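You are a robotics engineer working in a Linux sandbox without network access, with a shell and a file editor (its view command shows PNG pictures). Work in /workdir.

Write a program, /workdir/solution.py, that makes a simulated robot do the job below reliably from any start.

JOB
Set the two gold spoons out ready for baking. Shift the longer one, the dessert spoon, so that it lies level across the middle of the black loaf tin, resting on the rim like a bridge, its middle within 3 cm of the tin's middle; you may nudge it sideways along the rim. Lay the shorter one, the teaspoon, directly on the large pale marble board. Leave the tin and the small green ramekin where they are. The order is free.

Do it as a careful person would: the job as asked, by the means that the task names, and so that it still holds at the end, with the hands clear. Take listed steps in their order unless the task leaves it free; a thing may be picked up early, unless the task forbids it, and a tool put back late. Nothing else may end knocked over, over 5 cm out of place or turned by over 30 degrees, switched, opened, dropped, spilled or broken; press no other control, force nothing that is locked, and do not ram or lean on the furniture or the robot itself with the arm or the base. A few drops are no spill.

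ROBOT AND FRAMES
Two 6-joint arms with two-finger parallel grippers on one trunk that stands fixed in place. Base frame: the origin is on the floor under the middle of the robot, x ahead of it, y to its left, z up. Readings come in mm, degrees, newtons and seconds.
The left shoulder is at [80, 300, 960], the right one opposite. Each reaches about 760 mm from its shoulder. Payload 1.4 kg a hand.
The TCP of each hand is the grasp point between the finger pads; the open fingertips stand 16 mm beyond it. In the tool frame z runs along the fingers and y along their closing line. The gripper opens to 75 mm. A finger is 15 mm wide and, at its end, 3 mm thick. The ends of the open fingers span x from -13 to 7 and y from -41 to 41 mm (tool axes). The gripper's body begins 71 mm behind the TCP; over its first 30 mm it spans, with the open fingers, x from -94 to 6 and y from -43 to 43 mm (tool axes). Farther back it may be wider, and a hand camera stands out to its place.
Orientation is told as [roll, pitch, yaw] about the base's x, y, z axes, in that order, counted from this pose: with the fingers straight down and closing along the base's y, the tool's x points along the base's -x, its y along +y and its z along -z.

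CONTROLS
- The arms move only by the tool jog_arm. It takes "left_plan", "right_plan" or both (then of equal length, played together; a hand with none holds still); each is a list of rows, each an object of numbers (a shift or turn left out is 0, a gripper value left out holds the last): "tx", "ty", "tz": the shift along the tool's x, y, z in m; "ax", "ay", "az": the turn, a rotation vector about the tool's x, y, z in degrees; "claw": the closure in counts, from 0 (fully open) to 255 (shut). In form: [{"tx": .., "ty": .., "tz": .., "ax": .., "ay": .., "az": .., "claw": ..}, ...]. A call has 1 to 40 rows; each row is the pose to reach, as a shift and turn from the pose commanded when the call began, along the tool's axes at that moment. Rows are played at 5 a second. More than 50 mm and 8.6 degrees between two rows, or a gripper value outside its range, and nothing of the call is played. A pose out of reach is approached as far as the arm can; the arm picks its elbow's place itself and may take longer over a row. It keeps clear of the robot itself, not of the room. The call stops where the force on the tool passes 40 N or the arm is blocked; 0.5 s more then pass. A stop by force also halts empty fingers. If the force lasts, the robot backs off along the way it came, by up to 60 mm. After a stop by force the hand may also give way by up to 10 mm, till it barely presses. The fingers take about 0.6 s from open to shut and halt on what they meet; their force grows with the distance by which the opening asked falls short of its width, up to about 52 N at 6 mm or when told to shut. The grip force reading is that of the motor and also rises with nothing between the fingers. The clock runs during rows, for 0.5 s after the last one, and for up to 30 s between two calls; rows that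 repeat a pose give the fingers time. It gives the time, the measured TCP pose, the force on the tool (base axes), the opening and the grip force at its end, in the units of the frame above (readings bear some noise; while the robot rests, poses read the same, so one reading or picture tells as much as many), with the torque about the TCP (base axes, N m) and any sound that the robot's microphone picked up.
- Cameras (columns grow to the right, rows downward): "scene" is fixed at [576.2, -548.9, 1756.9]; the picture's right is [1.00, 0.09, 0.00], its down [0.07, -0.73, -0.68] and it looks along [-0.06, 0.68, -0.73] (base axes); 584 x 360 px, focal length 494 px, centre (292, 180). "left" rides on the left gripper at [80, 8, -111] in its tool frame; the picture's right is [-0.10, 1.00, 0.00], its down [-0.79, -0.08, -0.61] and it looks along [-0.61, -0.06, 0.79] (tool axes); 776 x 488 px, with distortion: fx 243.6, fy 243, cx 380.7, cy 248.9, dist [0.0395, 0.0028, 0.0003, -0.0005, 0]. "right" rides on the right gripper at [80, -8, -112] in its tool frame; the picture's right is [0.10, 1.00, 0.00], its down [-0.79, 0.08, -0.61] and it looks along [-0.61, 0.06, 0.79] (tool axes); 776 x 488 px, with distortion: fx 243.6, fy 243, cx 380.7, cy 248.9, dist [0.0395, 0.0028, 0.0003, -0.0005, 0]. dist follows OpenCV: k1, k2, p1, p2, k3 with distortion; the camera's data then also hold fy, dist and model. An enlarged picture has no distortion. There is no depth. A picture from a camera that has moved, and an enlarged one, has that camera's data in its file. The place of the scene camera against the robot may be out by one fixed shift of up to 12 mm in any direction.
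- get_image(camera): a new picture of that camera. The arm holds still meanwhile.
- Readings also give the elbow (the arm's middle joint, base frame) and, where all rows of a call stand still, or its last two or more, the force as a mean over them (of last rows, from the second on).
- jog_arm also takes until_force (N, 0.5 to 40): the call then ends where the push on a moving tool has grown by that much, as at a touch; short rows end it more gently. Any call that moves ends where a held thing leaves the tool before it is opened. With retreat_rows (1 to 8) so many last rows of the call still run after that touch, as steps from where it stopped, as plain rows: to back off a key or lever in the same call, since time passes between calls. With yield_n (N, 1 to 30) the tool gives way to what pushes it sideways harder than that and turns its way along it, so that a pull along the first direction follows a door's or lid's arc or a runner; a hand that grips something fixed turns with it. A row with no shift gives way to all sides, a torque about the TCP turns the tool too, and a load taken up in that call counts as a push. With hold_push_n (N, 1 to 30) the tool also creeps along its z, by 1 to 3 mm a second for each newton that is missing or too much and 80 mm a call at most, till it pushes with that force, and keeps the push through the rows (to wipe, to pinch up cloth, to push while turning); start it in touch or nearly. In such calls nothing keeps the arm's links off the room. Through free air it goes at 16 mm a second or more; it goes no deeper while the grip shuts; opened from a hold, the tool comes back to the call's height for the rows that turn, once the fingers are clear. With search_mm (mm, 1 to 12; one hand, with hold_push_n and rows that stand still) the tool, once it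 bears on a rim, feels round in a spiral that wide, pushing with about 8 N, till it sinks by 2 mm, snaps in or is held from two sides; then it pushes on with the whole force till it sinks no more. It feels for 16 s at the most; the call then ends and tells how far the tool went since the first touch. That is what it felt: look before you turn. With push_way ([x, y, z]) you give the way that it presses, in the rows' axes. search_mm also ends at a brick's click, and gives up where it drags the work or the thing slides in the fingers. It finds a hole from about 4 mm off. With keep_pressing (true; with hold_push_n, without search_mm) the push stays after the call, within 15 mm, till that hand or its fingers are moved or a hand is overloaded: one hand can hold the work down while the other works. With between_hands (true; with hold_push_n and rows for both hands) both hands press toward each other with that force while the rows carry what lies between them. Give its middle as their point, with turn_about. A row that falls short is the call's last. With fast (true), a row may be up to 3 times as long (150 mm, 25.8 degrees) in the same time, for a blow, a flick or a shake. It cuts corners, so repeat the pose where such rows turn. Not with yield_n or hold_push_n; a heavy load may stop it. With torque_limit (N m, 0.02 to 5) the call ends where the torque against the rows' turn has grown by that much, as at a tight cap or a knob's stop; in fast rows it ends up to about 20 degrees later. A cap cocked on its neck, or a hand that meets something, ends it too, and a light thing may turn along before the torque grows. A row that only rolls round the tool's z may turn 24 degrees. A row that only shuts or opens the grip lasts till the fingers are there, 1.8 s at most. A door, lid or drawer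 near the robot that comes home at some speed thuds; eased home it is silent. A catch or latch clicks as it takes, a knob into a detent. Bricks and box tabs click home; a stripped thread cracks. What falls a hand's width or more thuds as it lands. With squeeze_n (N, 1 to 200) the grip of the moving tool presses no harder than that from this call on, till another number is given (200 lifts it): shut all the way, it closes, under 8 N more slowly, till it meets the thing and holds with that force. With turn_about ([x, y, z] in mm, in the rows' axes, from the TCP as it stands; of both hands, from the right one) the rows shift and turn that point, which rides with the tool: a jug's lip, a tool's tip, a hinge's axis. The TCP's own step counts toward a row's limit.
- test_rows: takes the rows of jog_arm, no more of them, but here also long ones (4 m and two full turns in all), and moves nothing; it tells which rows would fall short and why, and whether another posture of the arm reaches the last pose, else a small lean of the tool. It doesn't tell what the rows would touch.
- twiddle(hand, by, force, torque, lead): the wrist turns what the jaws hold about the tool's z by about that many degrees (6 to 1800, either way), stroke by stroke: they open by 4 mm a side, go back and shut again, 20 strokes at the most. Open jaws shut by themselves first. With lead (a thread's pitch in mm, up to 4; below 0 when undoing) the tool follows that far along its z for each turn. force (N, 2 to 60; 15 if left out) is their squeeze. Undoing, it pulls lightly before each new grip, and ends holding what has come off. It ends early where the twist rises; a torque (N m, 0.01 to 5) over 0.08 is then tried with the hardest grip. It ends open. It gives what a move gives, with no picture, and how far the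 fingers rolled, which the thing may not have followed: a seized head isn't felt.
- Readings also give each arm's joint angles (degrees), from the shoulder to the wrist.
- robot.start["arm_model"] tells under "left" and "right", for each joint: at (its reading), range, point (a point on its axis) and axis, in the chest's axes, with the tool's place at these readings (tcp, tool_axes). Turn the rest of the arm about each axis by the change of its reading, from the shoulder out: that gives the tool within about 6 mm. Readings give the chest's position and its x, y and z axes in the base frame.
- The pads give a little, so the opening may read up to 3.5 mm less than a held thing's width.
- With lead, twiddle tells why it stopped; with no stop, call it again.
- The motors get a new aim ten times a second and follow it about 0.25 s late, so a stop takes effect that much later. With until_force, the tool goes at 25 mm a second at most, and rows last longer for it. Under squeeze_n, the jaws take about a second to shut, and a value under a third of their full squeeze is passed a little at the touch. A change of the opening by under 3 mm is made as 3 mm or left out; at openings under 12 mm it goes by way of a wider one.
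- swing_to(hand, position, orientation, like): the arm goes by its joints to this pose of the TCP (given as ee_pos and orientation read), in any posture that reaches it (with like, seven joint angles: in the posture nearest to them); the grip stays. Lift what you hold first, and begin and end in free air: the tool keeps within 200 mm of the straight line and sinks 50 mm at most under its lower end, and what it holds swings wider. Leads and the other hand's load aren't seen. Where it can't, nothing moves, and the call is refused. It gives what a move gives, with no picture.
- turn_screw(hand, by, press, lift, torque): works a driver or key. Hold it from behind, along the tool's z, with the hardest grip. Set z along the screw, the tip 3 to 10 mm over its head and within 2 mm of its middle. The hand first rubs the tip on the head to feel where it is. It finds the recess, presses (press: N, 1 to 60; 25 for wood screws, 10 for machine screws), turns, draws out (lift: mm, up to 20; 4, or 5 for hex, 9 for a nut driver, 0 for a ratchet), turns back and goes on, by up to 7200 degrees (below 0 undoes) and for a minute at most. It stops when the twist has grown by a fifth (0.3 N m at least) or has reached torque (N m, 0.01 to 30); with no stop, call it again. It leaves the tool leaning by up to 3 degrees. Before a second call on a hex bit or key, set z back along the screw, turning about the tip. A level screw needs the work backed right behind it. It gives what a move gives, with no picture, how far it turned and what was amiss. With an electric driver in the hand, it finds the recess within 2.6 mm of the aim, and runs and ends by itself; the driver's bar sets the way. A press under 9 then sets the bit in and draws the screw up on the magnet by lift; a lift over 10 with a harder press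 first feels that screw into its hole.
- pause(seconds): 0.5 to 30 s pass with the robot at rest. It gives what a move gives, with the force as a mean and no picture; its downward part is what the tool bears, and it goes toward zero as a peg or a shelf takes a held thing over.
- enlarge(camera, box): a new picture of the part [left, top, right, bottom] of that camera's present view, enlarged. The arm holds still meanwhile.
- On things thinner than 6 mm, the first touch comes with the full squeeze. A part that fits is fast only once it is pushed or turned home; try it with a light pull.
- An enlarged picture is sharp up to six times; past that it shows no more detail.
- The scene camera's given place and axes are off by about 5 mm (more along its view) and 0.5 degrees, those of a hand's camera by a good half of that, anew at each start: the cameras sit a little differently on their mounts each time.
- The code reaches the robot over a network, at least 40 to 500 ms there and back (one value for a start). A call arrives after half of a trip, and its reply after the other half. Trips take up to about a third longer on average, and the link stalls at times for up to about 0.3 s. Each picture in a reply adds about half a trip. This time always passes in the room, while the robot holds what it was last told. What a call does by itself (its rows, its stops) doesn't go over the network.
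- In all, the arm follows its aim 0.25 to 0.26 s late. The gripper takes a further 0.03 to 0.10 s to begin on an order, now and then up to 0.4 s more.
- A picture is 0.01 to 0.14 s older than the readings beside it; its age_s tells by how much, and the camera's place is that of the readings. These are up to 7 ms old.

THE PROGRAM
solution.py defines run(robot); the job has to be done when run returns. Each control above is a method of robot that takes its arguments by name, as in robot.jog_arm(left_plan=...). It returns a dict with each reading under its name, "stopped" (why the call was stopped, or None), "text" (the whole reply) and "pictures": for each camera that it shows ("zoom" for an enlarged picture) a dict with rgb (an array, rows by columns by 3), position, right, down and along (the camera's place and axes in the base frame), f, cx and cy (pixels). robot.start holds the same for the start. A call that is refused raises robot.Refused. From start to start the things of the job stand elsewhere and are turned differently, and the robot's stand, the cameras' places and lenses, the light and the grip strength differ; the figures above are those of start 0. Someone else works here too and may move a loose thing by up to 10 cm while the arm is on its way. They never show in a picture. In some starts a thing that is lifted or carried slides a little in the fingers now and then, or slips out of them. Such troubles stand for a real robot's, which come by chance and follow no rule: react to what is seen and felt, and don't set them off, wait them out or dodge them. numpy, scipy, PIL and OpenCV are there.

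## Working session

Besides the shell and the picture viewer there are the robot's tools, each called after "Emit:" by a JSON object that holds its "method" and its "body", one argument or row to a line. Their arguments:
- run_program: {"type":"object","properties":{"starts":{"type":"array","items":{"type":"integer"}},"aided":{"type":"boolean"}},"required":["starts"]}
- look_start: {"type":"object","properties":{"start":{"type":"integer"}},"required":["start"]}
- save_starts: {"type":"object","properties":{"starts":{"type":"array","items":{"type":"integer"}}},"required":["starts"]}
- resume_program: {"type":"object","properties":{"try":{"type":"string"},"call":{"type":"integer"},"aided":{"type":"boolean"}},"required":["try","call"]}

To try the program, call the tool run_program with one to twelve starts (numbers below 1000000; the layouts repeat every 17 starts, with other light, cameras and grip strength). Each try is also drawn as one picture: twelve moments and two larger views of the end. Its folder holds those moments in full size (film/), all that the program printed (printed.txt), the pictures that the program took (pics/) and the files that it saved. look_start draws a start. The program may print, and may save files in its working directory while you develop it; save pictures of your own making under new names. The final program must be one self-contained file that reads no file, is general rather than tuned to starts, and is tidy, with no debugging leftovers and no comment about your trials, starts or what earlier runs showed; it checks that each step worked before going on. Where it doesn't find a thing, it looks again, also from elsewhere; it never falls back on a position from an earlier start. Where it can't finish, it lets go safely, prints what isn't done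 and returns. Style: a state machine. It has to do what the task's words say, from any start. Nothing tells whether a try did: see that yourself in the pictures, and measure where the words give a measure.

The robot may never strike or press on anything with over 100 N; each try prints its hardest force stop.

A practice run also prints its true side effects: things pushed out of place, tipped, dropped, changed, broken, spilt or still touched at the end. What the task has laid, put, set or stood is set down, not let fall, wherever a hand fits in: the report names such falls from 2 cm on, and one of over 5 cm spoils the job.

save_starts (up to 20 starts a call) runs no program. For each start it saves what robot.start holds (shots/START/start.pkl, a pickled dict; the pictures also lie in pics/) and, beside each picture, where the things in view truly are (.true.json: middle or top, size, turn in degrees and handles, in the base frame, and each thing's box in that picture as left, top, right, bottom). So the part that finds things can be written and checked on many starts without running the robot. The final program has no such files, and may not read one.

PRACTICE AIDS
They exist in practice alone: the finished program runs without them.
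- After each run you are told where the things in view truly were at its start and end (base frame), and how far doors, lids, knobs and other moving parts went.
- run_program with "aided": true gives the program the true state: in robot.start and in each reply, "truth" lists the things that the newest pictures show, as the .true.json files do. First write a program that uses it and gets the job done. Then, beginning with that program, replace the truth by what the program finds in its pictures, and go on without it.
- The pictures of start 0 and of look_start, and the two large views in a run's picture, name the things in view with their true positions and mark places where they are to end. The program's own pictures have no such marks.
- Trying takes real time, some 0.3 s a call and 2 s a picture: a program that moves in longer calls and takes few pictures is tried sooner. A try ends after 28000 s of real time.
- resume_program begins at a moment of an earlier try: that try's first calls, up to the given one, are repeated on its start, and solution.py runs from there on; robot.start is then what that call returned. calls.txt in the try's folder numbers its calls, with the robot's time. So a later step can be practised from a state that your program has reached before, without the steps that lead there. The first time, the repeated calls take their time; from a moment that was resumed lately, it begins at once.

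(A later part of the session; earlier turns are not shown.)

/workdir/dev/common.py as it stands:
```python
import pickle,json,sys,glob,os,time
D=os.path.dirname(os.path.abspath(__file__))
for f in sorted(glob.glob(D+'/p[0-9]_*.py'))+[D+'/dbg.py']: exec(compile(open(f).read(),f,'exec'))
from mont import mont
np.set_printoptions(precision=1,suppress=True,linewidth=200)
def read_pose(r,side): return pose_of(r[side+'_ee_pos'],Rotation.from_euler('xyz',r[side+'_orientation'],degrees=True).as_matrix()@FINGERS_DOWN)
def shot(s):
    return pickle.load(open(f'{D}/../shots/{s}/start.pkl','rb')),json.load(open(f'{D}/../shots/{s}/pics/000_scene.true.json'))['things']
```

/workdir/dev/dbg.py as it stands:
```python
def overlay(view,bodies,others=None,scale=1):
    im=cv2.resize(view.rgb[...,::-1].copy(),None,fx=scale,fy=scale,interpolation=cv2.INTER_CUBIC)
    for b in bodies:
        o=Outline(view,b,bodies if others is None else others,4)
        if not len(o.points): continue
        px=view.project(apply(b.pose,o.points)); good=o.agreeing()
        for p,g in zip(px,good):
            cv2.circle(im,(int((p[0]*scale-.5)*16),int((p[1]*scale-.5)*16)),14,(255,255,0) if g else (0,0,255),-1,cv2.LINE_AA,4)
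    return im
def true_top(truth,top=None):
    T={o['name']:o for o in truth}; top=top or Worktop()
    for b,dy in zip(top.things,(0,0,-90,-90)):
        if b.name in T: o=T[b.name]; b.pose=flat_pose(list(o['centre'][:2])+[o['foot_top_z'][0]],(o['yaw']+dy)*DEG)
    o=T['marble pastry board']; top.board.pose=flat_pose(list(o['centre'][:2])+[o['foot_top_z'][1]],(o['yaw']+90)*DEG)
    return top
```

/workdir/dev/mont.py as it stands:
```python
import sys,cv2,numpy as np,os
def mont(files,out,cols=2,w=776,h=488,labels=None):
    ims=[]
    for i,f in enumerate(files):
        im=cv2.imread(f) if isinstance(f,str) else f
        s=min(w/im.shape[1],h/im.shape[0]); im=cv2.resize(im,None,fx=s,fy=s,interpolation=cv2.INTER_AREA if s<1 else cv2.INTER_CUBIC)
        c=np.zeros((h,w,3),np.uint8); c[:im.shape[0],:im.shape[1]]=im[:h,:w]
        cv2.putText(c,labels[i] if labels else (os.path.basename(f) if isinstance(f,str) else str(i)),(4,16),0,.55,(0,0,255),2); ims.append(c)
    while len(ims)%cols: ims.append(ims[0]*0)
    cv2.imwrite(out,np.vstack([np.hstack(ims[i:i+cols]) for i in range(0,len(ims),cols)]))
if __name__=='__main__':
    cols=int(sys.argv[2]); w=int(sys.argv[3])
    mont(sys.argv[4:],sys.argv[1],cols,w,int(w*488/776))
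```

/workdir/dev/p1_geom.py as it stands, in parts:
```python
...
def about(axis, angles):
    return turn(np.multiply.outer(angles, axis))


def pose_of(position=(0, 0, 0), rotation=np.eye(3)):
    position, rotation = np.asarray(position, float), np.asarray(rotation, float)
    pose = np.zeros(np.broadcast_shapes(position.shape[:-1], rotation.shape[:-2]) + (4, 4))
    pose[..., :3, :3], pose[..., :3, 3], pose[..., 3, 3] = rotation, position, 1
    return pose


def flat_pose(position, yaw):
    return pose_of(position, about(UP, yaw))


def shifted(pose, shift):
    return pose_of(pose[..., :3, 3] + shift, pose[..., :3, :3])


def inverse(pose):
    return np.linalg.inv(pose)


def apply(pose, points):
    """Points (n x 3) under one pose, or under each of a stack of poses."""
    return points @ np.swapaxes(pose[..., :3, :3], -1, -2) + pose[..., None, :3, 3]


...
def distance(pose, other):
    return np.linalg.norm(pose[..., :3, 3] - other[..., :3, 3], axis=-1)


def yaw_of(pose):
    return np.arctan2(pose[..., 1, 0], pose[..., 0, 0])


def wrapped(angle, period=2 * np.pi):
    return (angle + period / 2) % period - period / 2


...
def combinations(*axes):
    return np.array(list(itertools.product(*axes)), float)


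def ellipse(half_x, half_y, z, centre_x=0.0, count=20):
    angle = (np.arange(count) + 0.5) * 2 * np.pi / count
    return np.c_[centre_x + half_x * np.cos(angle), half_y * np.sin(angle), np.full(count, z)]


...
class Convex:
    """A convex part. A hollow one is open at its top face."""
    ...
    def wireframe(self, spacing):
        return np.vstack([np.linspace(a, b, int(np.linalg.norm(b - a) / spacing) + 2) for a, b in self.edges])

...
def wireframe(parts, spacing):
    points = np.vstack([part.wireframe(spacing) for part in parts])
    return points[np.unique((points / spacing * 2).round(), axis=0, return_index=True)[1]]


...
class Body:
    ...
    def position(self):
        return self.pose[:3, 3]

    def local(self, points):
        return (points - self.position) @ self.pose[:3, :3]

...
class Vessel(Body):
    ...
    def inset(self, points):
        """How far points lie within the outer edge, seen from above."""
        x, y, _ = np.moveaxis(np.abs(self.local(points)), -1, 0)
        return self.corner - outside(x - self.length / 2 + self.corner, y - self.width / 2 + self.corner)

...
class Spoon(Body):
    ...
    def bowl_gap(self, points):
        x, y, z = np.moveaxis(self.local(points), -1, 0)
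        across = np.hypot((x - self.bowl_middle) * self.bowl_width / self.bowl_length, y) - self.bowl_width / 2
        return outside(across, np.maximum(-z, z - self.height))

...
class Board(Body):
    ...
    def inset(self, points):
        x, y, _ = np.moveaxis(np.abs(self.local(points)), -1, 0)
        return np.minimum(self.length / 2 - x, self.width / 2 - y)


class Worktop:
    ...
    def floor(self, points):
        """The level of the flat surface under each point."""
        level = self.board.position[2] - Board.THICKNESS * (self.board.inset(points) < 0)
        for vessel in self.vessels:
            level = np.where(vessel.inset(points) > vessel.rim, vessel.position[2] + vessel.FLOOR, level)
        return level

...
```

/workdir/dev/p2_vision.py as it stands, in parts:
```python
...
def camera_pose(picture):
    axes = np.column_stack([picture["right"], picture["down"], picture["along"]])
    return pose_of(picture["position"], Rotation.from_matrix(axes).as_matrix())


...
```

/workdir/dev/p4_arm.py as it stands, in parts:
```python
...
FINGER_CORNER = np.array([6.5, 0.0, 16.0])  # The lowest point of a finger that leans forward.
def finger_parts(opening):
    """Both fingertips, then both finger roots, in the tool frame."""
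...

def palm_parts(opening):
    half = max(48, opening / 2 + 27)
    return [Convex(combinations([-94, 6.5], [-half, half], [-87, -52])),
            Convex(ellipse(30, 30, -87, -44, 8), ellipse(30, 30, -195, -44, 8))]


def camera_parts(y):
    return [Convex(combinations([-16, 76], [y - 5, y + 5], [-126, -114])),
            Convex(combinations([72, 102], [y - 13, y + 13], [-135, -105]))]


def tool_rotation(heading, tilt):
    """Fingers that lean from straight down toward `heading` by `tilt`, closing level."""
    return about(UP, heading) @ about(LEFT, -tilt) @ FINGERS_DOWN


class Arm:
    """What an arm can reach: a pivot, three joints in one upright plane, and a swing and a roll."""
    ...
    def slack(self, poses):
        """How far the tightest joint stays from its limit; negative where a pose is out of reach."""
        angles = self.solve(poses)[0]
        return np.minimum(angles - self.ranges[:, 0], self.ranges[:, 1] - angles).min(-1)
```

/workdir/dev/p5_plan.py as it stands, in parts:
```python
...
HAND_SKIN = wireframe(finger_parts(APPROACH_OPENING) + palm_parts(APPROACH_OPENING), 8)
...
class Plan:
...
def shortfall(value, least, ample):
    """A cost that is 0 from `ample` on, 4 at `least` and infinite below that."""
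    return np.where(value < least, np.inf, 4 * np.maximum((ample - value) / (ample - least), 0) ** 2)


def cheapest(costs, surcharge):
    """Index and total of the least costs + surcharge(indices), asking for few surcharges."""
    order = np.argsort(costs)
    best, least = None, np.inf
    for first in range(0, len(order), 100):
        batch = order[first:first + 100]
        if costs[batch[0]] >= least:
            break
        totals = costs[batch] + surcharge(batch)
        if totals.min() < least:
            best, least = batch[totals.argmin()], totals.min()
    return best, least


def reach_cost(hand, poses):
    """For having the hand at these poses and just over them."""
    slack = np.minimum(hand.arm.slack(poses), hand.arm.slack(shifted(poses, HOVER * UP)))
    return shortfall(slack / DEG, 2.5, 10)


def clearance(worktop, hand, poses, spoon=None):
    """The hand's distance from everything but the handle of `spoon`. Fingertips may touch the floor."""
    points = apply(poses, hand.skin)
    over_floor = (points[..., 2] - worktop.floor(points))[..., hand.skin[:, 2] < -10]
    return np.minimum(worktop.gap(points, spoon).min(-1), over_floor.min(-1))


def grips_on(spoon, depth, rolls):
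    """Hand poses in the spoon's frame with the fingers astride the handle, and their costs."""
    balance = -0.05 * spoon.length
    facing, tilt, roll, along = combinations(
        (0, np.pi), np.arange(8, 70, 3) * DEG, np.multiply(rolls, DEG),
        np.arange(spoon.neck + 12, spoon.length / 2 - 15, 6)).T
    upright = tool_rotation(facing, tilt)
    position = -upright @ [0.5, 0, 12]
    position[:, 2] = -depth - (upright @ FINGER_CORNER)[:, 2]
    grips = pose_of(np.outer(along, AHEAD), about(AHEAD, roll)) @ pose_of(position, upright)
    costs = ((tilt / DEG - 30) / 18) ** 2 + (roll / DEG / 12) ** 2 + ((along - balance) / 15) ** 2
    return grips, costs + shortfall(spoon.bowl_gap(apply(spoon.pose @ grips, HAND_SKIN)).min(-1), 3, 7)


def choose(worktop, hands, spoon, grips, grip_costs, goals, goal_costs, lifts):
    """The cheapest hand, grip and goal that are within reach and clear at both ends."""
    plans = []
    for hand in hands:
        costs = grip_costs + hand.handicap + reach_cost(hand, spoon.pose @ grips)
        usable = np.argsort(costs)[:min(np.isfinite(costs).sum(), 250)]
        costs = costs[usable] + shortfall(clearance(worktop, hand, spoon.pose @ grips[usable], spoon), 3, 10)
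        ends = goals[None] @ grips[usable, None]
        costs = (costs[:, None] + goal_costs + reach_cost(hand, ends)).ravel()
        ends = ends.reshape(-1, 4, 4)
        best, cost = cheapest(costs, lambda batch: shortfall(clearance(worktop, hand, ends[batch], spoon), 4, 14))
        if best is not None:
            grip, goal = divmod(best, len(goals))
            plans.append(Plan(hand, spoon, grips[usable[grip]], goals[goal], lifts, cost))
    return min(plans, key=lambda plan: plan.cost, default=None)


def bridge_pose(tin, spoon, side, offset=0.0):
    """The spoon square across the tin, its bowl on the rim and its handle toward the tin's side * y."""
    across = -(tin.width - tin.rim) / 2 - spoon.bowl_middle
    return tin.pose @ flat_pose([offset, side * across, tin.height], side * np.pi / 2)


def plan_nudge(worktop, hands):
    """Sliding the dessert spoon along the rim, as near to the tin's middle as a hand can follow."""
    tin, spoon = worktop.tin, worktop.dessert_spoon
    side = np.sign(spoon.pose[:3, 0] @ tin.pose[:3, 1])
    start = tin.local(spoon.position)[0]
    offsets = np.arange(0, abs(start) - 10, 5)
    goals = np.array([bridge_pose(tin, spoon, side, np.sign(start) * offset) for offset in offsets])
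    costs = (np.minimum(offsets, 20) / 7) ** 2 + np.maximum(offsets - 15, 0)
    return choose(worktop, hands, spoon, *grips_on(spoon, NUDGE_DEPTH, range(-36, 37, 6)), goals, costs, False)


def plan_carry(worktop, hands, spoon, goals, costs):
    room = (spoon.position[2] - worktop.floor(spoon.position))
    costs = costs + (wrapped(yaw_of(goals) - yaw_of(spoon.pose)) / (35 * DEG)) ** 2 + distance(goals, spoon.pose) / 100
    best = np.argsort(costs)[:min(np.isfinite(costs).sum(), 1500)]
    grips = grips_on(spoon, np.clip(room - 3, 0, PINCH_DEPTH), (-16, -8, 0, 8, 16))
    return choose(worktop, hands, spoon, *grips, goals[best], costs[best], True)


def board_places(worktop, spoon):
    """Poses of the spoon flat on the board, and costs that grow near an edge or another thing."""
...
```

View /tmp/a.png

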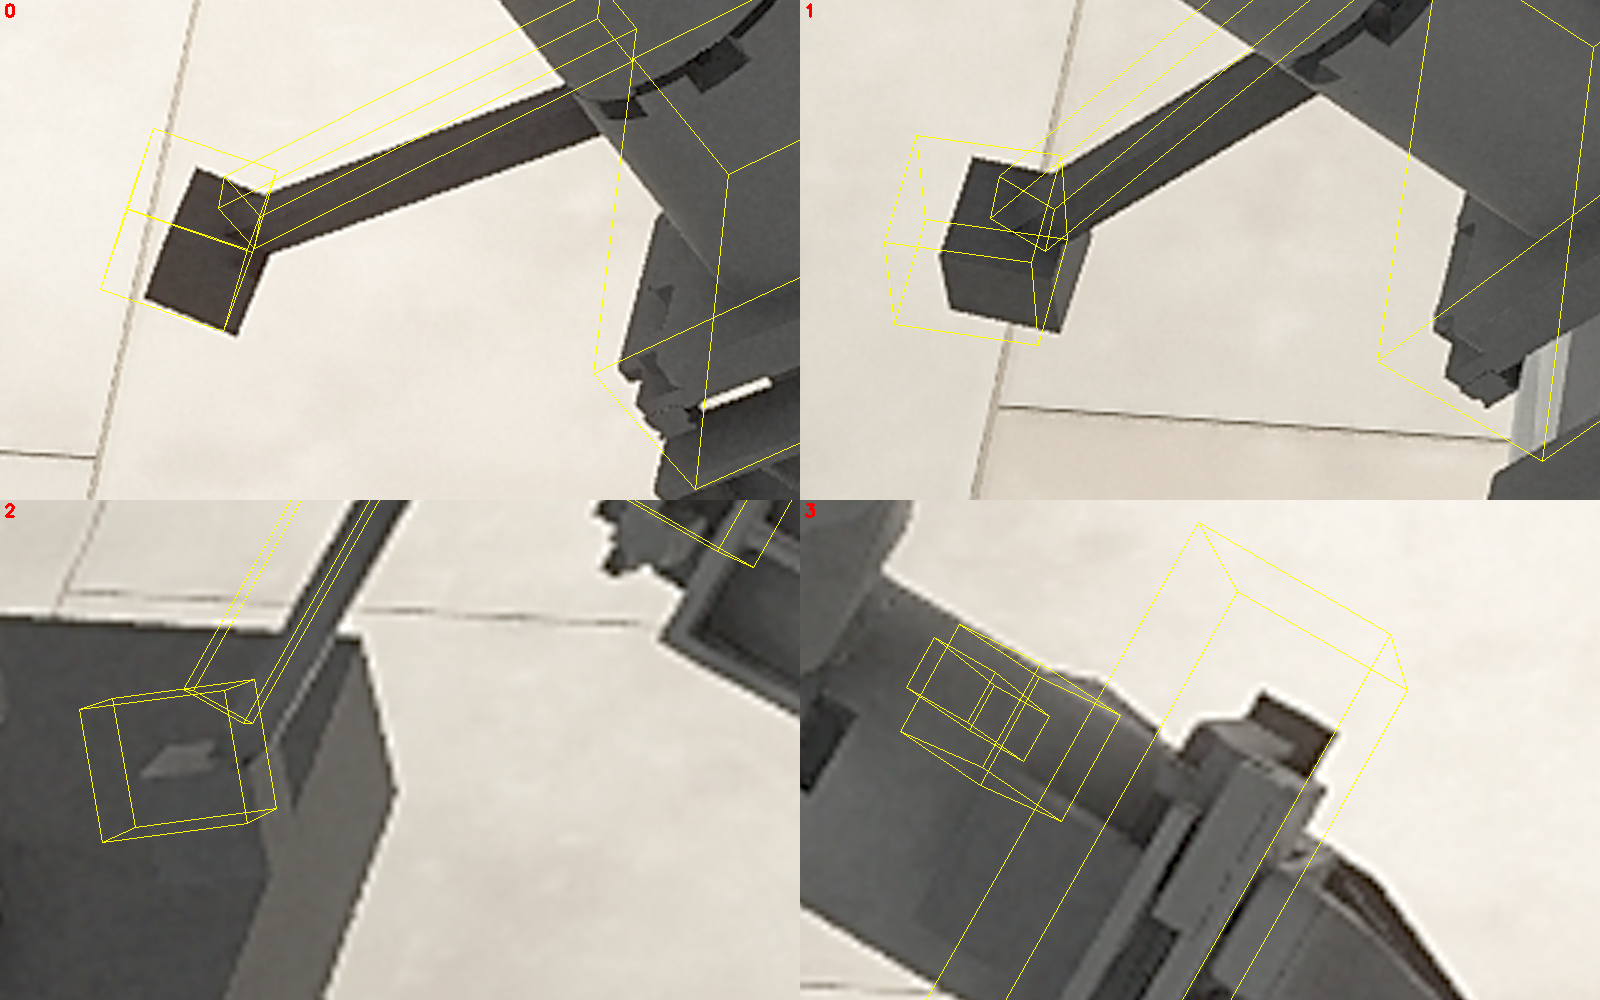

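```bash
cd /workdir/dev; python3 - <<'E'
s=open('p4_arm.py').read()
old=s[s.index("def camera_parts"):s.index("def tool_rotation")]
s=s.replace(old,'''def camera_parts(mount):
    """The camera's housing and its stalk."""
    square = combinations([0], [-5, 5], [-5, 5])
    return [Convex(apply(mount, combinations([-11, 11], [-11, 11], [-22, 0]))),
            Convex(square + [-15, 0, -112], square + apply(mount, -11 * UP[None]))]


''')
open('p4_arm.py','w').write(s)
s=open('p5_plan.py').read()
old=s[s.index("def choose("):s.index("def bridge_pose")]
s=s.replace(old,'''def choose(worktop, hands, spoon, grips, grip_costs, goals, goal_costs, lifts):
    """The cheapest hand, grip and goal that are within reach and clear at both ends."""
    best = None
    for hand in hands:
        def cost_at(poses):
            costs = reach_cost(hand, poses)
            within = np.isfinite(costs)
            costs[within] += shortfall(clearance(worktop, hand, poses[within], spoon), 4, 13)
            return costs

        costs = grip_costs + hand.handicap + reach_cost(hand, spoon.pose @ grips)
        usable = np.argsort(costs)[:min(np.isfinite(costs).sum(), 200)]
        costs = grip_costs[usable] + hand.handicap + cost_at(spoon.pose @ grips[usable])
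        pair, cost = cheapest(np.add.outer(costs, goal_costs).ravel(), best.cost if best else np.inf,
                              lambda pairs: cost_at(goals[pairs % len(goals)] @ grips[usable[pairs // len(goals)]]))
        if pair is not None:
            best = Plan(hand, spoon, grips[usable[pair // len(goals)]], goals[pair % len(goals)], lifts, cost)
    return best


''')
s=s.replace('''def cheapest(costs, surcharge):
    """Index and total of the least costs + surcharge(indices), asking for few surcharges."""
    order = np.argsort(costs)
    best, least = None, np.inf
    for first in range(0, len(order), 100):
        batch = order[first:first + 100]''','''def cheapest(costs, least, surcharge):
    """Index and total of the smallest costs + surcharge(indices) under `least`, asking for few surcharges."""
    order = np.argsort(costs)
    best = None
    for first in range(0, len(order), 500):
        batch = order[first:first + 500]''')
s=s.replace("best = np.argsort(costs)[:min(np.isfinite(costs).sum(), 1500)]\n    grips","best = np.isfinite(costs)\n    grips")
open('p5_plan.py','w').write(s)
E
cat > plantest.py <<'E'
from common import *
class H:
    def __init__(s,st,side): s.name=side; s.arm=Arm(st,side); s.handicap=0; s.skin=np.vstack([HAND_SKIN,wireframe(camera_parts(inverse(read_pose(st,side))@camera_pose(st['pictures'][side])),8)])
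def desc(p,top):
    if p is None: return 'NONE'
    g=p.grip; z=g[:3,2]; a=p.spoon.pose@g; b=p.goal@g
    return f"{p.hand.name[0]} cost {p.cost:.1f} tilt {np.degrees(np.arcsin(z[0])):.0f} roll {np.degrees(np.arctan2(z[1],-z[2])):.0f} along {(g@[.5,0,12,1])[0]:.0f} slack {p.hand.arm.slack(a)/DEG:.0f}/{p.hand.arm.slack(b)/DEG:.0f} clear {clearance(top,p.hand,a,p.spoon):.0f}/{clearance(top,p.hand,b,p.spoon):.0f}"
if __name__=='__main__':
  for s in range(17):
    st,tr=shot(s); top=true_top(tr); hands=[H(st,k) for k in('left','right')]
    t=time.time(); p=plan_nudge(top,hands); t1=time.time()
    q=plan_carry(top,hands,top.teaspoon,*board_places(top,top.teaspoon)); t2=time.time()
    print(s,desc(p,top),p and top.tin.local(p.goal[:3,3])[0].round(),f'{t1-t:.1f}s')
    print('      ',desc(q,top),q and (top.teaspoon.local(q.goal[:3,3])[:2],round(wrapped(yaw_of(q.goal)-yaw_of(top.teaspoon.pose))/DEG),int(top.board.inset(apply(q.goal,top.teaspoon.skin)).min())),f'{t2-t1:.1f}s')
E
python3 plantest.py
```

```text
0 l cost 2.1 tilt 53 roll -6 along -4 slack 22/42 clear 15/23 0.0 1.2s
       l cost 6.6 tilt 50 roll 0 along -8 slack 58/16 clear 13/7 (array([118.3,  49.6]), 0, 35) 0.8s
1 r cost 0.4 tilt 41 roll 0 along -10 slack 25/36 clear 15/29 0.0 0.9s
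       l cost 1.9 tilt 32 roll 0 along -8 slack 16/34 clear 17/19 (array([119.9,  26.2]), -15, 46) 0.4s
2 r cost 0.6 tilt 41 roll 6 along -10 slack 46/21 clear 14/28 0.0 0.7s
       l cost 4.1 tilt 47 roll 0 along -7 slack 58/18 clear 14/11 (array([118.6,  50.2]), 0, 35) 0.4s
3 r cost 0.9 tilt -47 roll 0 along -11 slack 30/21 clear 14/37 0.0 1.1s
       r cost 9.0 tilt -56 roll 8 along 10 slack 14/57 clear 7/7 (array([125.2, -45.1]), 0, 49) 1.7s
4 r cost 0.4 tilt 41 roll 0 along -10 slack 23/36 clear 14/29 0.0 1.1s
       l cost 1.9 tilt 32 roll 0 along -8 slack 17/42 clear 17/19 (array([119.8,  26. ]), -15, 46) 0.4s
5 l cost 1.6 tilt 50 roll -6 along -4 slack 23/44 clear 15/25 0.0 1.2s
       l cost 4.2 tilt 47 roll 0 along -7 slack 60/22 clear 14/11 (array([118.3,  49.6]), 0, 35) 0.4s
6 r cost 0.6 tilt 41 roll -6 along -10 slack 22/33 clear 15/28 -0.0 0.5s
       l cost 1.9 tilt 29 roll -8 along -7 slack 27/19 clear 16/16 (array([122.5, -46. ]), 0, 49) 0.5s
7 r cost 0.4 tilt 41 roll 0 along -10 slack 24/21 clear 14/29 -0.0 0.9s
       l cost 3.1 tilt 44 roll -8 along -8 slack 41/18 clear 12/12 (array([119.8,  26.6]), -15, 46) 0.3s
8 r cost 0.1 tilt 35 roll 0 along -10 slack 39/26 clear 15/32 0.0 0.9s
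       l cost 7.8 tilt 50 roll -8 along -2 slack 49/15 clear 13/7 (array([107. ,  61.7]), 0, 23) 0.8s
9 r cost 1.2 tilt 47 roll 0 along -4 slack 25/17 clear 14/30 0.0 0.6s
       l cost 2.1 tilt 41 roll 0 along -7 slack 41/17 clear 15/13 (array([121.8,  25.2]), -15, 47) 0.4s
10 l cost 0.4 tilt 41 roll 0 along -10 slack 22/35 clear 14/29 0.0 1.0s
       l cost 17.6 tilt 50 roll -16 along -2 slack 49/11 clear 10/4 (array([80.7, 59.9]), 0, 23) 1.6s
11 r cost 3.8 tilt 59 roll 6 along 2 slack 39/17 clear 11/21 -0.0 0.9s
       l cost 5.4 tilt 50 roll 0 along -2 slack 55/14 clear 16/8 (array([120. ,  50.4]), 0, 35) 0.5s
12 NONE None 1.0s
       l cost 1.9 tilt 29 roll 0 along -7 slack 25/35 clear 18/19 (array([119.6,  26.1]), -15, 46) 0.4s
13 l cost 1.0 tilt 44 roll -6 along -11 slack 20/38 clear 15/26 0.0 0.8s
       l cost 6.8 tilt 50 roll 0 along -8 slack 60/16 clear 13/6 (array([119.2,  50.4]), 0, 35) 1.1s
14 r cost 0.7 tilt 44 roll 0 along -10 slack 34/20 clear 15/28 0.0 1.0s
       l cost 3.1 tilt 47 roll 0 along -1 slack 49/19 clear 17/10 (array([121.9,  24.4]), -15, 47) 0.3s
15 r cost 1.1 tilt 44 roll -6 along -11 slack 17/33 clear 15/26 0.0 0.7s
       l cost 2.4 tilt 29 roll -8 along -7 slack 21/34 clear 16/16 (array([119.6,  25.7]), -15, 46) 0.4s
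16 r cost 0.6 tilt -44 roll 0 along -10 slack 35/22 clear 14/40 -0.0 0.8s
       r cost 9.4 tilt -56 roll 16 along -8 slack 16/57 clear 10/4 (array([124.2, -45.1]), 0, 49) 1.3s
```

```bash
cd /workdir/dev; sed -i 's/np.arange(8, 70, 3)/np.arange(2, 70, 3)/; s/range(-36, 37, 6)/range(-54, 55, 6)/' p5_plan.py; cat > t.py <<'E'
from plantest import *
st,tr=shot(12); top=true_top(tr); hands=[H(st,k) for k in('left','right')]
p=plan_nudge(top,hands); print(desc(p,top),p and top.tin.local(p.goal[:3,3]))
rng=np.random.default_rng(0)
for i in range(40):
    st,tr=shot(0); top=true_top(tr)
    M=flat_pose([rng.uniform(530,635),rng.uniform(-145,117),926],(89+rng.uniform(-13,47))*DEG)@inverse(top.tin.pose)
    for b in top.things+[top.board]: b.pose=M@b.pose
    p=plan_nudge(top,hands); q=plan_carry(top,hands,top.teaspoon,*board_places(top,top.teaspoon))
    print(top.tin.position[:2],round(yaw_of(top.tin.pose)/DEG),desc(p,top),'|',desc(q,top))
E
python3 t.py
```

```text
l cost 20.2 tilt 38 roll -48 along 8 slack 13/47 clear 9/10 [-0.  -2.3 70. ]
[596.9 -74.3] 78 r cost 1.2 tilt 47 roll 6 along -4 slack 43/19 clear 13/28 | NONE
[531.7  68.1] 131 r cost 1.3 tilt 50 roll 0 along -4 slack 22/28 clear 14/28 | l cost 1.5 tilt 29 roll 0 along -7 slack 28/34 clear 18/15
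[593.7  46.1] 109 r cost 2.7 tilt 56 roll 0 along 2 slack 29/17 clear 13/27 | l cost 2.1 tilt 38 roll 0 along -8 slack 47/24 clear 16/15
[628.2  68.8] 76 l cost 2.1 tilt 53 roll -6 along -4 slack 19/29 clear 15/23 | NONE
[ 620.  -136.2] 120 r cost 1.6 tilt 50 roll -6 along -4 slack 21/35 clear 15/25 | l cost 2.8 tilt 41 roll -8 along -8 slack 21/28 clear 13/13
[548.4  81.2] 108 r cost 1.8 tilt 53 roll 0 along -4 slack 34/19 clear 14/26 | l cost 2.0 tilt 29 roll 0 along -7 slack 38/23 clear 18/19
[561.5 -34.3] 78 r cost 1.2 tilt 44 roll 6 along -11 slack 45/18 clear 13/26 | NONE
[543.   30.7] 115 r cost 0.7 tilt 44 roll 0 along -10 slack 27/21 clear 14/28 | l cost 1.8 tilt 32 roll 0 along -8 slack 38/19 clear 17/11
[594.6 -44.5] 136 r cost 2.8 tilt 56 roll -6 along 2 slack 19/39 clear 14/24 | l cost 2.1 tilt 29 roll -8 along -7 slack 21/18 clear 16/14
[633.   34.6] 115 r cost 4.6 tilt 62 roll 0 along 8 slack 19/16 clear 11/24 | l cost 2.2 tilt 38 roll 0 along -8 slack 38/16 clear 16/15
[602.3 -43.1] 84 r cost 1.6 tilt 50 roll 6 along -4 slack 42/19 clear 13/25 | NONE
[605.8  -7.4] 95 r cost 2.1 tilt 53 roll 6 along -4 slack 38/21 clear 12/23 | l cost 6.8 tilt 50 roll -8 along -7 slack 54/17 clear 11/8
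[581.  88.] 132 r cost 4.4 tilt 59 roll -12 along 2 slack 16/23 clear 15/16 | l cost 1.5 tilt 29 roll 0 along -7 slack 28/21 clear 18/15
[567.6   4.7] 95 r cost 1.2 tilt 47 roll 6 along -4 slack 38/20 clear 13/28 | l cost 2.7 tilt 44 roll 0 along -2 slack 53/17 clear 18/12
[592.4 -56.5] 99 r cost 0.7 tilt 44 roll 0 along -10 slack 30/19 clear 14/28 | l cost 3.6 tilt 47 roll -8 along -1 slack 51/18 clear 14/11
[623.5 -85.5] 113 r cost 1.3 tilt 50 roll 0 along -4 slack 20/26 clear 14/28 | l cost 2.7 tilt 44 roll 0 along -2 slack 26/19 clear 18/12
[538.8  73.2] 123 r cost 1.3 tilt 50 roll 0 along -4 slack 25/23 clear 14/28 | l cost 1.5 tilt 29 roll 0 along -7 slack 33/31 clear 18/15
[555.1  84.6] 80 l cost 0.4 tilt 41 roll 0 along -10 slack 19/34 clear 15/29 | NONE
[ 565.3 -105.6] 103 r cost 0.1 tilt 35 roll 0 along -10 slack 24/20 clear 15/32 | l cost 2.4 tilt 41 roll 0 along -7 slack 37/20 clear 15/12
[613.6 -84.6] 79 r cost 1.6 tilt 50 roll 6 along -4 slack 44/22 clear 13/25 | NONE
[572.5 -93. ] 81 r cost 0.4 tilt 41 roll 0 along -10 slack 41/18 clear 15/29 | NONE
[590.9 -66.7] 116 r cost 0.7 tilt 44 roll 0 along -10 slack 19/25 clear 14/28 | l cost 2.0 tilt 32 roll 0 along -8 slack 23/17 clear 17/19
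[550.9 101.8] 98 l cost 1.2 tilt 47 roll -6 along -4 slack 21/45 clear 15/28 | l cost 2.1 tilt 38 roll 0 along -8 slack 53/19 clear 16/15
[541.1  19.8] 132 r cost 1.0 tilt 47 roll 0 along -4 slack 19/30 clear 14/30 | l cost 1.5 tilt 29 roll 0 along -7 slack 22/28 clear 18/15
[576.2 105.1] 106 l cost 2.9 tilt 53 roll -12 along -4 slack 20/48 clear 15/20 | l cost 2.1 tilt 35 roll 0 along -8 slack 47/17 clear 17/18
[574.6  17.5] 136 r cost 2.3 tilt 53 roll -6 along -4 slack 17/32 clear 15/23 | l cost 1.5 tilt 29 roll 0 along -7 slack 18/19 clear 18/15
[629.6 -24.5] 121 r cost 3.1 tilt 59 roll 0 along 1 slack 20/29 clear 12/24 | l cost 2.0 tilt 35 roll 0 along -8 slack 25/20 clear 17/18
[582.2  -6.3] 123 r cost 1.3 tilt 50 roll 0 along -4 slack 21/28 clear 14/28 | l cost 2.0 tilt 29 roll 0 along -7 slack 24/35 clear 18/19
[573.5  47.4] 119 r cost 1.6 tilt 50 roll 6 along -4 slack 18/17 clear 13/25 | l cost 2.0 tilt 29 roll 0 along -7 slack 32/33 clear 18/19
[ 627.9 -114.9] 120 r cost 1.8 tilt 53 roll 0 along -4 slack 19/33 clear 14/26 | l cost 2.6 tilt 38 roll -8 along -7 slack 21/21 clear 14/14
[627.4 108.6] 77 l cost 1.3 tilt 50 roll 0 along -4 slack 19/27 clear 14/28 | NONE
[620.7 112.1] 133 l cost 16.2 tilt 29 roll -48 along -4 slack 17/48 clear 12/13 | l cost 1.9 tilt 29 roll -8 along -7 slack 36/17 clear 16/16
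[545.6 109.8] 129 r cost 2.6 tilt 56 roll 0 along 2 slack 18/21 clear 13/27 | l cost 1.5 tilt 29 roll 0 along -7 slack 32/35 clear 18/15
[616.3 -19.2] 90 r cost 2.3 tilt 53 roll 6 along -4 slack 38/17 clear 12/23 | l cost 15.1 tilt 50 roll -16 along -8 slack 47/13 clear 7/5
[614.2  97. ] 92 l cost 2.8 tilt 56 roll -6 along 2 slack 18/39 clear 14/24 | l cost 14.6 tilt 50 roll -16 along -8 slack 52/15 clear 7/5
[586.6 -29. ] 132 r cost 1.8 tilt 53 roll 0 along -4 slack 18/35 clear 14/26 | l cost 1.9 tilt 29 roll -8 along -7 slack 27/18 clear 16/16
[534.3  46.8] 113 r cost 0.7 tilt 44 roll 0 along -10 slack 28/18 clear 14/28 | l cost 1.7 tilt 32 roll 0 along -2 slack 40/21 clear 21/11
[533.   43.4] 77 l cost 0.6 tilt 41 roll -6 along -10 slack 23/37 clear 15/28 | l cost 7.8 tilt 50 roll 0 along -8 slack 59/13 clear 13/7
[609.6 -10.7] 132 r cost 3.5 tilt 59 roll -6 along 2 slack 19/34 clear 14/21 | l cost 2.0 tilt 32 roll 0 along -8 slack 17/40 clear 17/19
[536.9  75.4] 80 l cost 0.4 tilt 41 roll 0 along -10 slack 23/38 clear 15/29 | l cost 5.6 tilt 50 roll 0 along -2 slack 60/15 clear 16/7
```

```bash
cd /workdir/dev; python3 - <<'E'
s=open('p4_arm.py').read()
old=s[s.index("def palm_parts"):s.index("def camera_parts")]
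s=s.replace(old,'''def palm_parts(opening):
    """The fingers' carriers, the gripper's body and its motor."""
    half = opening / 2 + 27
    return [Convex(combinations([-88, 6.5], [-half, half], [-71, -53])),
            Convex(combinations([-94, 6.5], [-45, 45], [-101, -69])),
            Convex(ellipse(30, 30, -101, -44, 8), ellipse(30, 30, -195, -44, 8))]


''')
open('p4_arm.py','w').write(s)
E
cat > p5_plan.py <<'E'

# --------------------------------------------------------------------------- planning

WORKING_OPENING = 20.0
HOVER = 22.0  # Height over the grip from which the fingers come straight in.
PINCH_DEPTH, NUDGE_DEPTH = 5.0, 9.0  # How far the fingertips reach below the handle.
HAND_SKIN = wireframe(finger_parts(WORKING_OPENING) + palm_parts(WORKING_OPENING), 8)
FINGERTIPS = combinations([-5, 6.5], [-WORKING_OPENING / 2 - 2, WORKING_OPENING / 2 + 2], [16])


@dataclass
class Plan:
    hand: "Hand"
    spoon: Spoon
    grip: np.ndarray  # The hand's pose in the spoon's frame.
    goal: np.ndarray  # The spoon's pose at the end.
    cost: float


def shortfall(value, least, ample):
    """A cost that is 0 from `ample` on, 4 at `least` and infinite below that."""
    return np.where(value < least, np.inf, 4 * np.maximum((ample - value) / (ample - least), 0) ** 2)


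def cheapest(costs, least, surcharge):
    """Index and total of the smallest costs + surcharge(indices) under `least`, asking for few surcharges."""
    order = np.argsort(costs)
    best = None
    for first in range(0, len(order), 500):
        batch = order[first:first + 500]
        if costs[batch[0]] >= least:
            break
        totals = costs[batch] + surcharge(batch)
        if totals.min() < least:
            best, least = batch[totals.argmin()], totals.min()
    return best, least


def landed(worktop, poses):
    """Hand poses, raised where the fingertips would be below the floor."""
    tips = apply(poses, FINGERTIPS)
    rise = np.maximum((worktop.floor(tips) - tips[..., 2]).max(-1), 0)
    return shifted(poses, rise[..., None] * UP)


def clearance(worktop, hand, poses, spoon=None):
    """The hand's distance from everything but `spoon`. The fingertips may touch the floor."""
    points = apply(poses, hand.skin)
    over_floor = (points[..., 2] - worktop.floor(points))[..., hand.skin[:, 2] < -10]
    return np.minimum(worktop.gap(points, spoon).min(-1), over_floor.min(-1))


def reach_cost(hand, poses):
    """For having the hand at these poses and just over them."""
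    return shortfall(np.minimum(hand.slack(poses), hand.slack(shifted(poses, HOVER * UP))) / DEG, 2.5, 10)


def grips_on(spoon, depth, rolls):
    """Hand poses in the spoon's frame with the fingers astride the handle, and their costs."""
    balance = -0.05 * spoon.length
    facing, tilt, roll, along = combinations(
        (0, np.pi), np.arange(2, 70, 3) * DEG, np.multiply(rolls, DEG),
        np.arange(spoon.neck + 12, spoon.length / 2 - 15, 6)).T
    upright = tool_rotation(facing, tilt)
    position = -upright @ [0.5, 0, 12]
    position[:, 2] = -depth - (upright @ FINGER_CORNER)[:, 2]
    unrolled = pose_of(position + np.outer(along, AHEAD), upright)
    costs = ((tilt / DEG - 30) / 18) ** 2 + (roll / DEG / 12) ** 2 + ((along - balance) / 15) ** 2
    costs += shortfall(spoon.bowl_gap(apply(spoon.pose @ unrolled, HAND_SKIN[HAND_SKIN[:, 2] > -60])).min(-1), 3, 7)
    return pose_of(rotation=about(AHEAD, roll)) @ unrolled, costs


def choose(worktop, hands, spoon, grips, grip_costs, goals, goal_costs):
    """The cheapest hand, grip and goal that are within reach and clear at both ends."""
    best = None
    starts = landed(worktop, spoon.pose @ grips)
    grip_costs = np.where(distance(starts, spoon.pose @ grips) > PINCH_DEPTH + 1, np.inf, grip_costs)
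    for hand in hands:
        def cost_at(poses):
            poses = landed(worktop, poses)
            costs = reach_cost(hand, poses)
            within = np.isfinite(costs)
            costs[within] += shortfall(clearance(worktop, hand, poses[within], spoon), 4, 13)
            return costs

        costs = grip_costs + reach_cost(hand, starts)
        usable = np.argsort(costs)[:min(np.isfinite(costs).sum(), 300)]
        costs = grip_costs[usable] + hand.handicap + cost_at(starts[usable])
        pair, cost = cheapest(np.add.outer(costs, goal_costs).ravel(), best.cost if best else np.inf,
                              lambda pairs: cost_at(goals[pairs % len(goals)] @ grips[usable[pairs // len(goals)]]))
        if pair is not None:
            best = Plan(hand, spoon, grips[usable[pair // len(goals)]], goals[pair % len(goals)], cost)
    return best


def bridge_pose(tin, spoon, side, offset=0.0):
    """The spoon square across the tin, its bowl on the rim and its handle toward the tin's side * y."""
    across = -(tin.width - tin.rim) / 2 - spoon.bowl_middle
    return tin.pose @ flat_pose([offset, side * across, tin.height], side * np.pi / 2)


def plan_nudge(worktop, hands):
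    """Sliding the dessert spoon along the rim, as near to the tin's middle as a hand can follow."""
    tin, spoon = worktop.tin, worktop.dessert_spoon
    side = np.sign(spoon.pose[:3, 0] @ tin.pose[:3, 1])
    start = tin.local(spoon.position)[0]
    offsets = np.arange(0, abs(start) - 10, 5)
    goals = np.array([bridge_pose(tin, spoon, side, np.sign(start) * offset) for offset in offsets])
    costs = (np.minimum(offsets, 20) / 7) ** 2 + np.maximum(offsets - 15, 0)
    return choose(worktop, hands, spoon, *grips_on(spoon, NUDGE_DEPTH, range(-54, 55, 6)), goals, costs)


def plan_carry(worktop, hands, spoon, goals, costs):
    costs = costs + (wrapped(yaw_of(goals) - yaw_of(spoon.pose)) / (35 * DEG)) ** 2 + distance(goals, spoon.pose) / 100
    usable = np.isfinite(costs)
    return choose(worktop, hands, spoon, *grips_on(spoon, PINCH_DEPTH, range(-28, 29, 7)), goals[usable], costs[usable])


def board_places(worktop, spoon):
    """Poses of the spoon flat on the board, and costs that grow near an edge or another thing."""
    board = worktop.board
    x, y, yaw = combinations(np.arange(-188, 189, 8), np.arange(-132, 133, 12),
                             yaw_of(spoon.pose) - yaw_of(board.pose) + np.arange(-60, 61, 12) * DEG).T
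    places = board.pose @ flat_pose(np.c_[x, y, 0 * x], yaw)
    points = apply(places, spoon.skin[::4])
    free = np.min([-vessel.inset(points) for vessel in worktop.vessels] + [worktop.gap(points, spoon)], axis=0)
    return places, shortfall(board.inset(points).min(-1), 14, 55) + shortfall(free.min(-1), 7, 28)
E
sed -i 's/s.handicap=0;/s.handicap=0; s.slack=s.arm.slack;/; s/b=p.goal@g/b=landed(top,p.goal@g)/' plantest.py; python3 plantest.py; python3 t.py | cut -c1-20,90-200 | grep -E "NONE|cost [1-9][0-9]|cost [5-9]"
```

```text
0 l cost 2.2 tilt 53 roll -6 along -4 slack 22/42 clear 16/23 0.0 0.8s
       l cost 5.0 tilt 50 roll -7 along -2 slack 57/18 clear 14/14 (array([106.1,  53. ]), 0, 31) 0.5s
1 r cost 0.4 tilt 41 roll 0 along -10 slack 25/36 clear 17/29 0.0 0.4s
       l cost 1.8 tilt 32 roll 0 along -8 slack 16/33 clear 18/24 (array([119.7,  30.2]), -12, 45) 0.4s
2 r cost 0.6 tilt 41 roll 6 along -10 slack 46/21 clear 16/28 0.0 0.6s
       l cost 3.3 tilt 50 roll 0 along -2 slack 61/19 clear 17/12 (array([119.7,  30.2]), -12, 45) 0.3s
3 r cost 0.9 tilt -47 roll 0 along -11 slack 30/21 clear 16/37 0.0 0.4s
       r cost 5.6 tilt -56 roll 14 along -2 slack 16/61 clear 10/13 (array([125. , -41.2]), 0, 49) 0.3s
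4 r cost 0.4 tilt 41 roll 0 along -10 slack 23/36 clear 16/29 0.0 0.4s
       l cost 1.8 tilt 32 roll 0 along -8 slack 17/40 clear 18/24 (array([119.6,  30. ]), -12, 45) 0.3s
5 l cost 1.6 tilt 50 roll -6 along -4 slack 23/44 clear 17/26 0.0 0.7s
       l cost 3.3 tilt 47 roll 0 along -1 slack 58/15 clear 18/15 (array([119.3,  29.7]), -12, 45) 0.3s
6 r cost 0.6 tilt 41 roll -6 along -10 slack 22/33 clear 17/28 -0.0 0.4s
       l cost 1.9 tilt 32 roll -7 along -8 slack 27/22 clear 17/17 (array([122.3, -42. ]), 0, 49) 0.3s
7 r cost 0.4 tilt 41 roll 0 along -10 slack 24/21 clear 16/29 -0.0 0.4s
       l cost 2.8 tilt 47 roll 0 along -1 slack 35/16 clear 18/15 (array([119.6,  30.5]), -12, 45) 0.3s
8 r cost 0.1 tilt 35 roll 0 along -10 slack 39/26 clear 17/32 0.0 0.7s
       l cost 6.2 tilt 50 roll -14 along -2 slack 52/14 clear 12/13 (array([107.4,  53.7]), 0, 31) 0.5s
9 r cost 1.2 tilt 47 roll 0 along -4 slack 25/17 clear 16/30 0.0 0.5s
       l cost 2.4 tilt 44 roll 0 along -2 slack 45/21 clear 19/16 (array([121.7,  29.2]), -12, 46) 0.3s
10 l cost 0.4 tilt 41 roll 0 along -10 slack 22/35 clear 16/29 0.0 0.6s
       l cost 7.8 tilt 35 roll -7 along -8 slack 22/34 clear 16/7 (array([-15.6,  62.8]), 12, 15) 1.7s
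11 r cost 3.6 tilt 59 roll 6 along 2 slack 39/17 clear 12/21 -0.0 0.7s
       l cost 4.6 tilt 50 roll -7 along -2 slack 57/17 clear 14/13 (array([108.2,  45.7]), -12, 29) 0.4s
12 l cost 19.2 tilt 32 roll -48 along -10 slack 13/46 clear 9/9 -0.0 0.4s
       l cost 1.8 tilt 29 roll 0 along -7 slack 25/34 clear 19/24 (array([119.4,  30.1]), -12, 45) 0.3s
13 l cost 1.0 tilt 47 roll 0 along -4 slack 18/38 clear 16/30 0.0 0.5s
       l cost 4.8 tilt 50 roll -7 along -2 slack 58/16 clear 15/12 (array([107. ,  53.7]), 0, 31) 0.5s
14 r cost 1.0 tilt 44 roll 6 along -4 slack 34/22 clear 15/30 0.0 0.5s
       l cost 2.7 tilt 47 roll 0 along -1 slack 49/18 clear 18/15 (array([121.7,  28.4]), -12, 46) 0.3s
15 r cost 1.2 tilt 47 roll -6 along -4 slack 22/37 clear 17/28 0.0 0.6s
       l cost 2.2 tilt 29 roll -7 along -7 slack 19/31 clear 17/23 (array([119.4,  29.7]), -12, 45) 0.4s
16 r cost 0.6 tilt -44 roll 0 along -10 slack 35/22 clear 16/40 -0.0 0.4s
       r cost 5.7 tilt -56 roll 14 along -2 slack 16/44 clear 10/13 (array([123.6, -33.1]), 12, 49) 0.3s
l cost 19.2 tilt 32 
```

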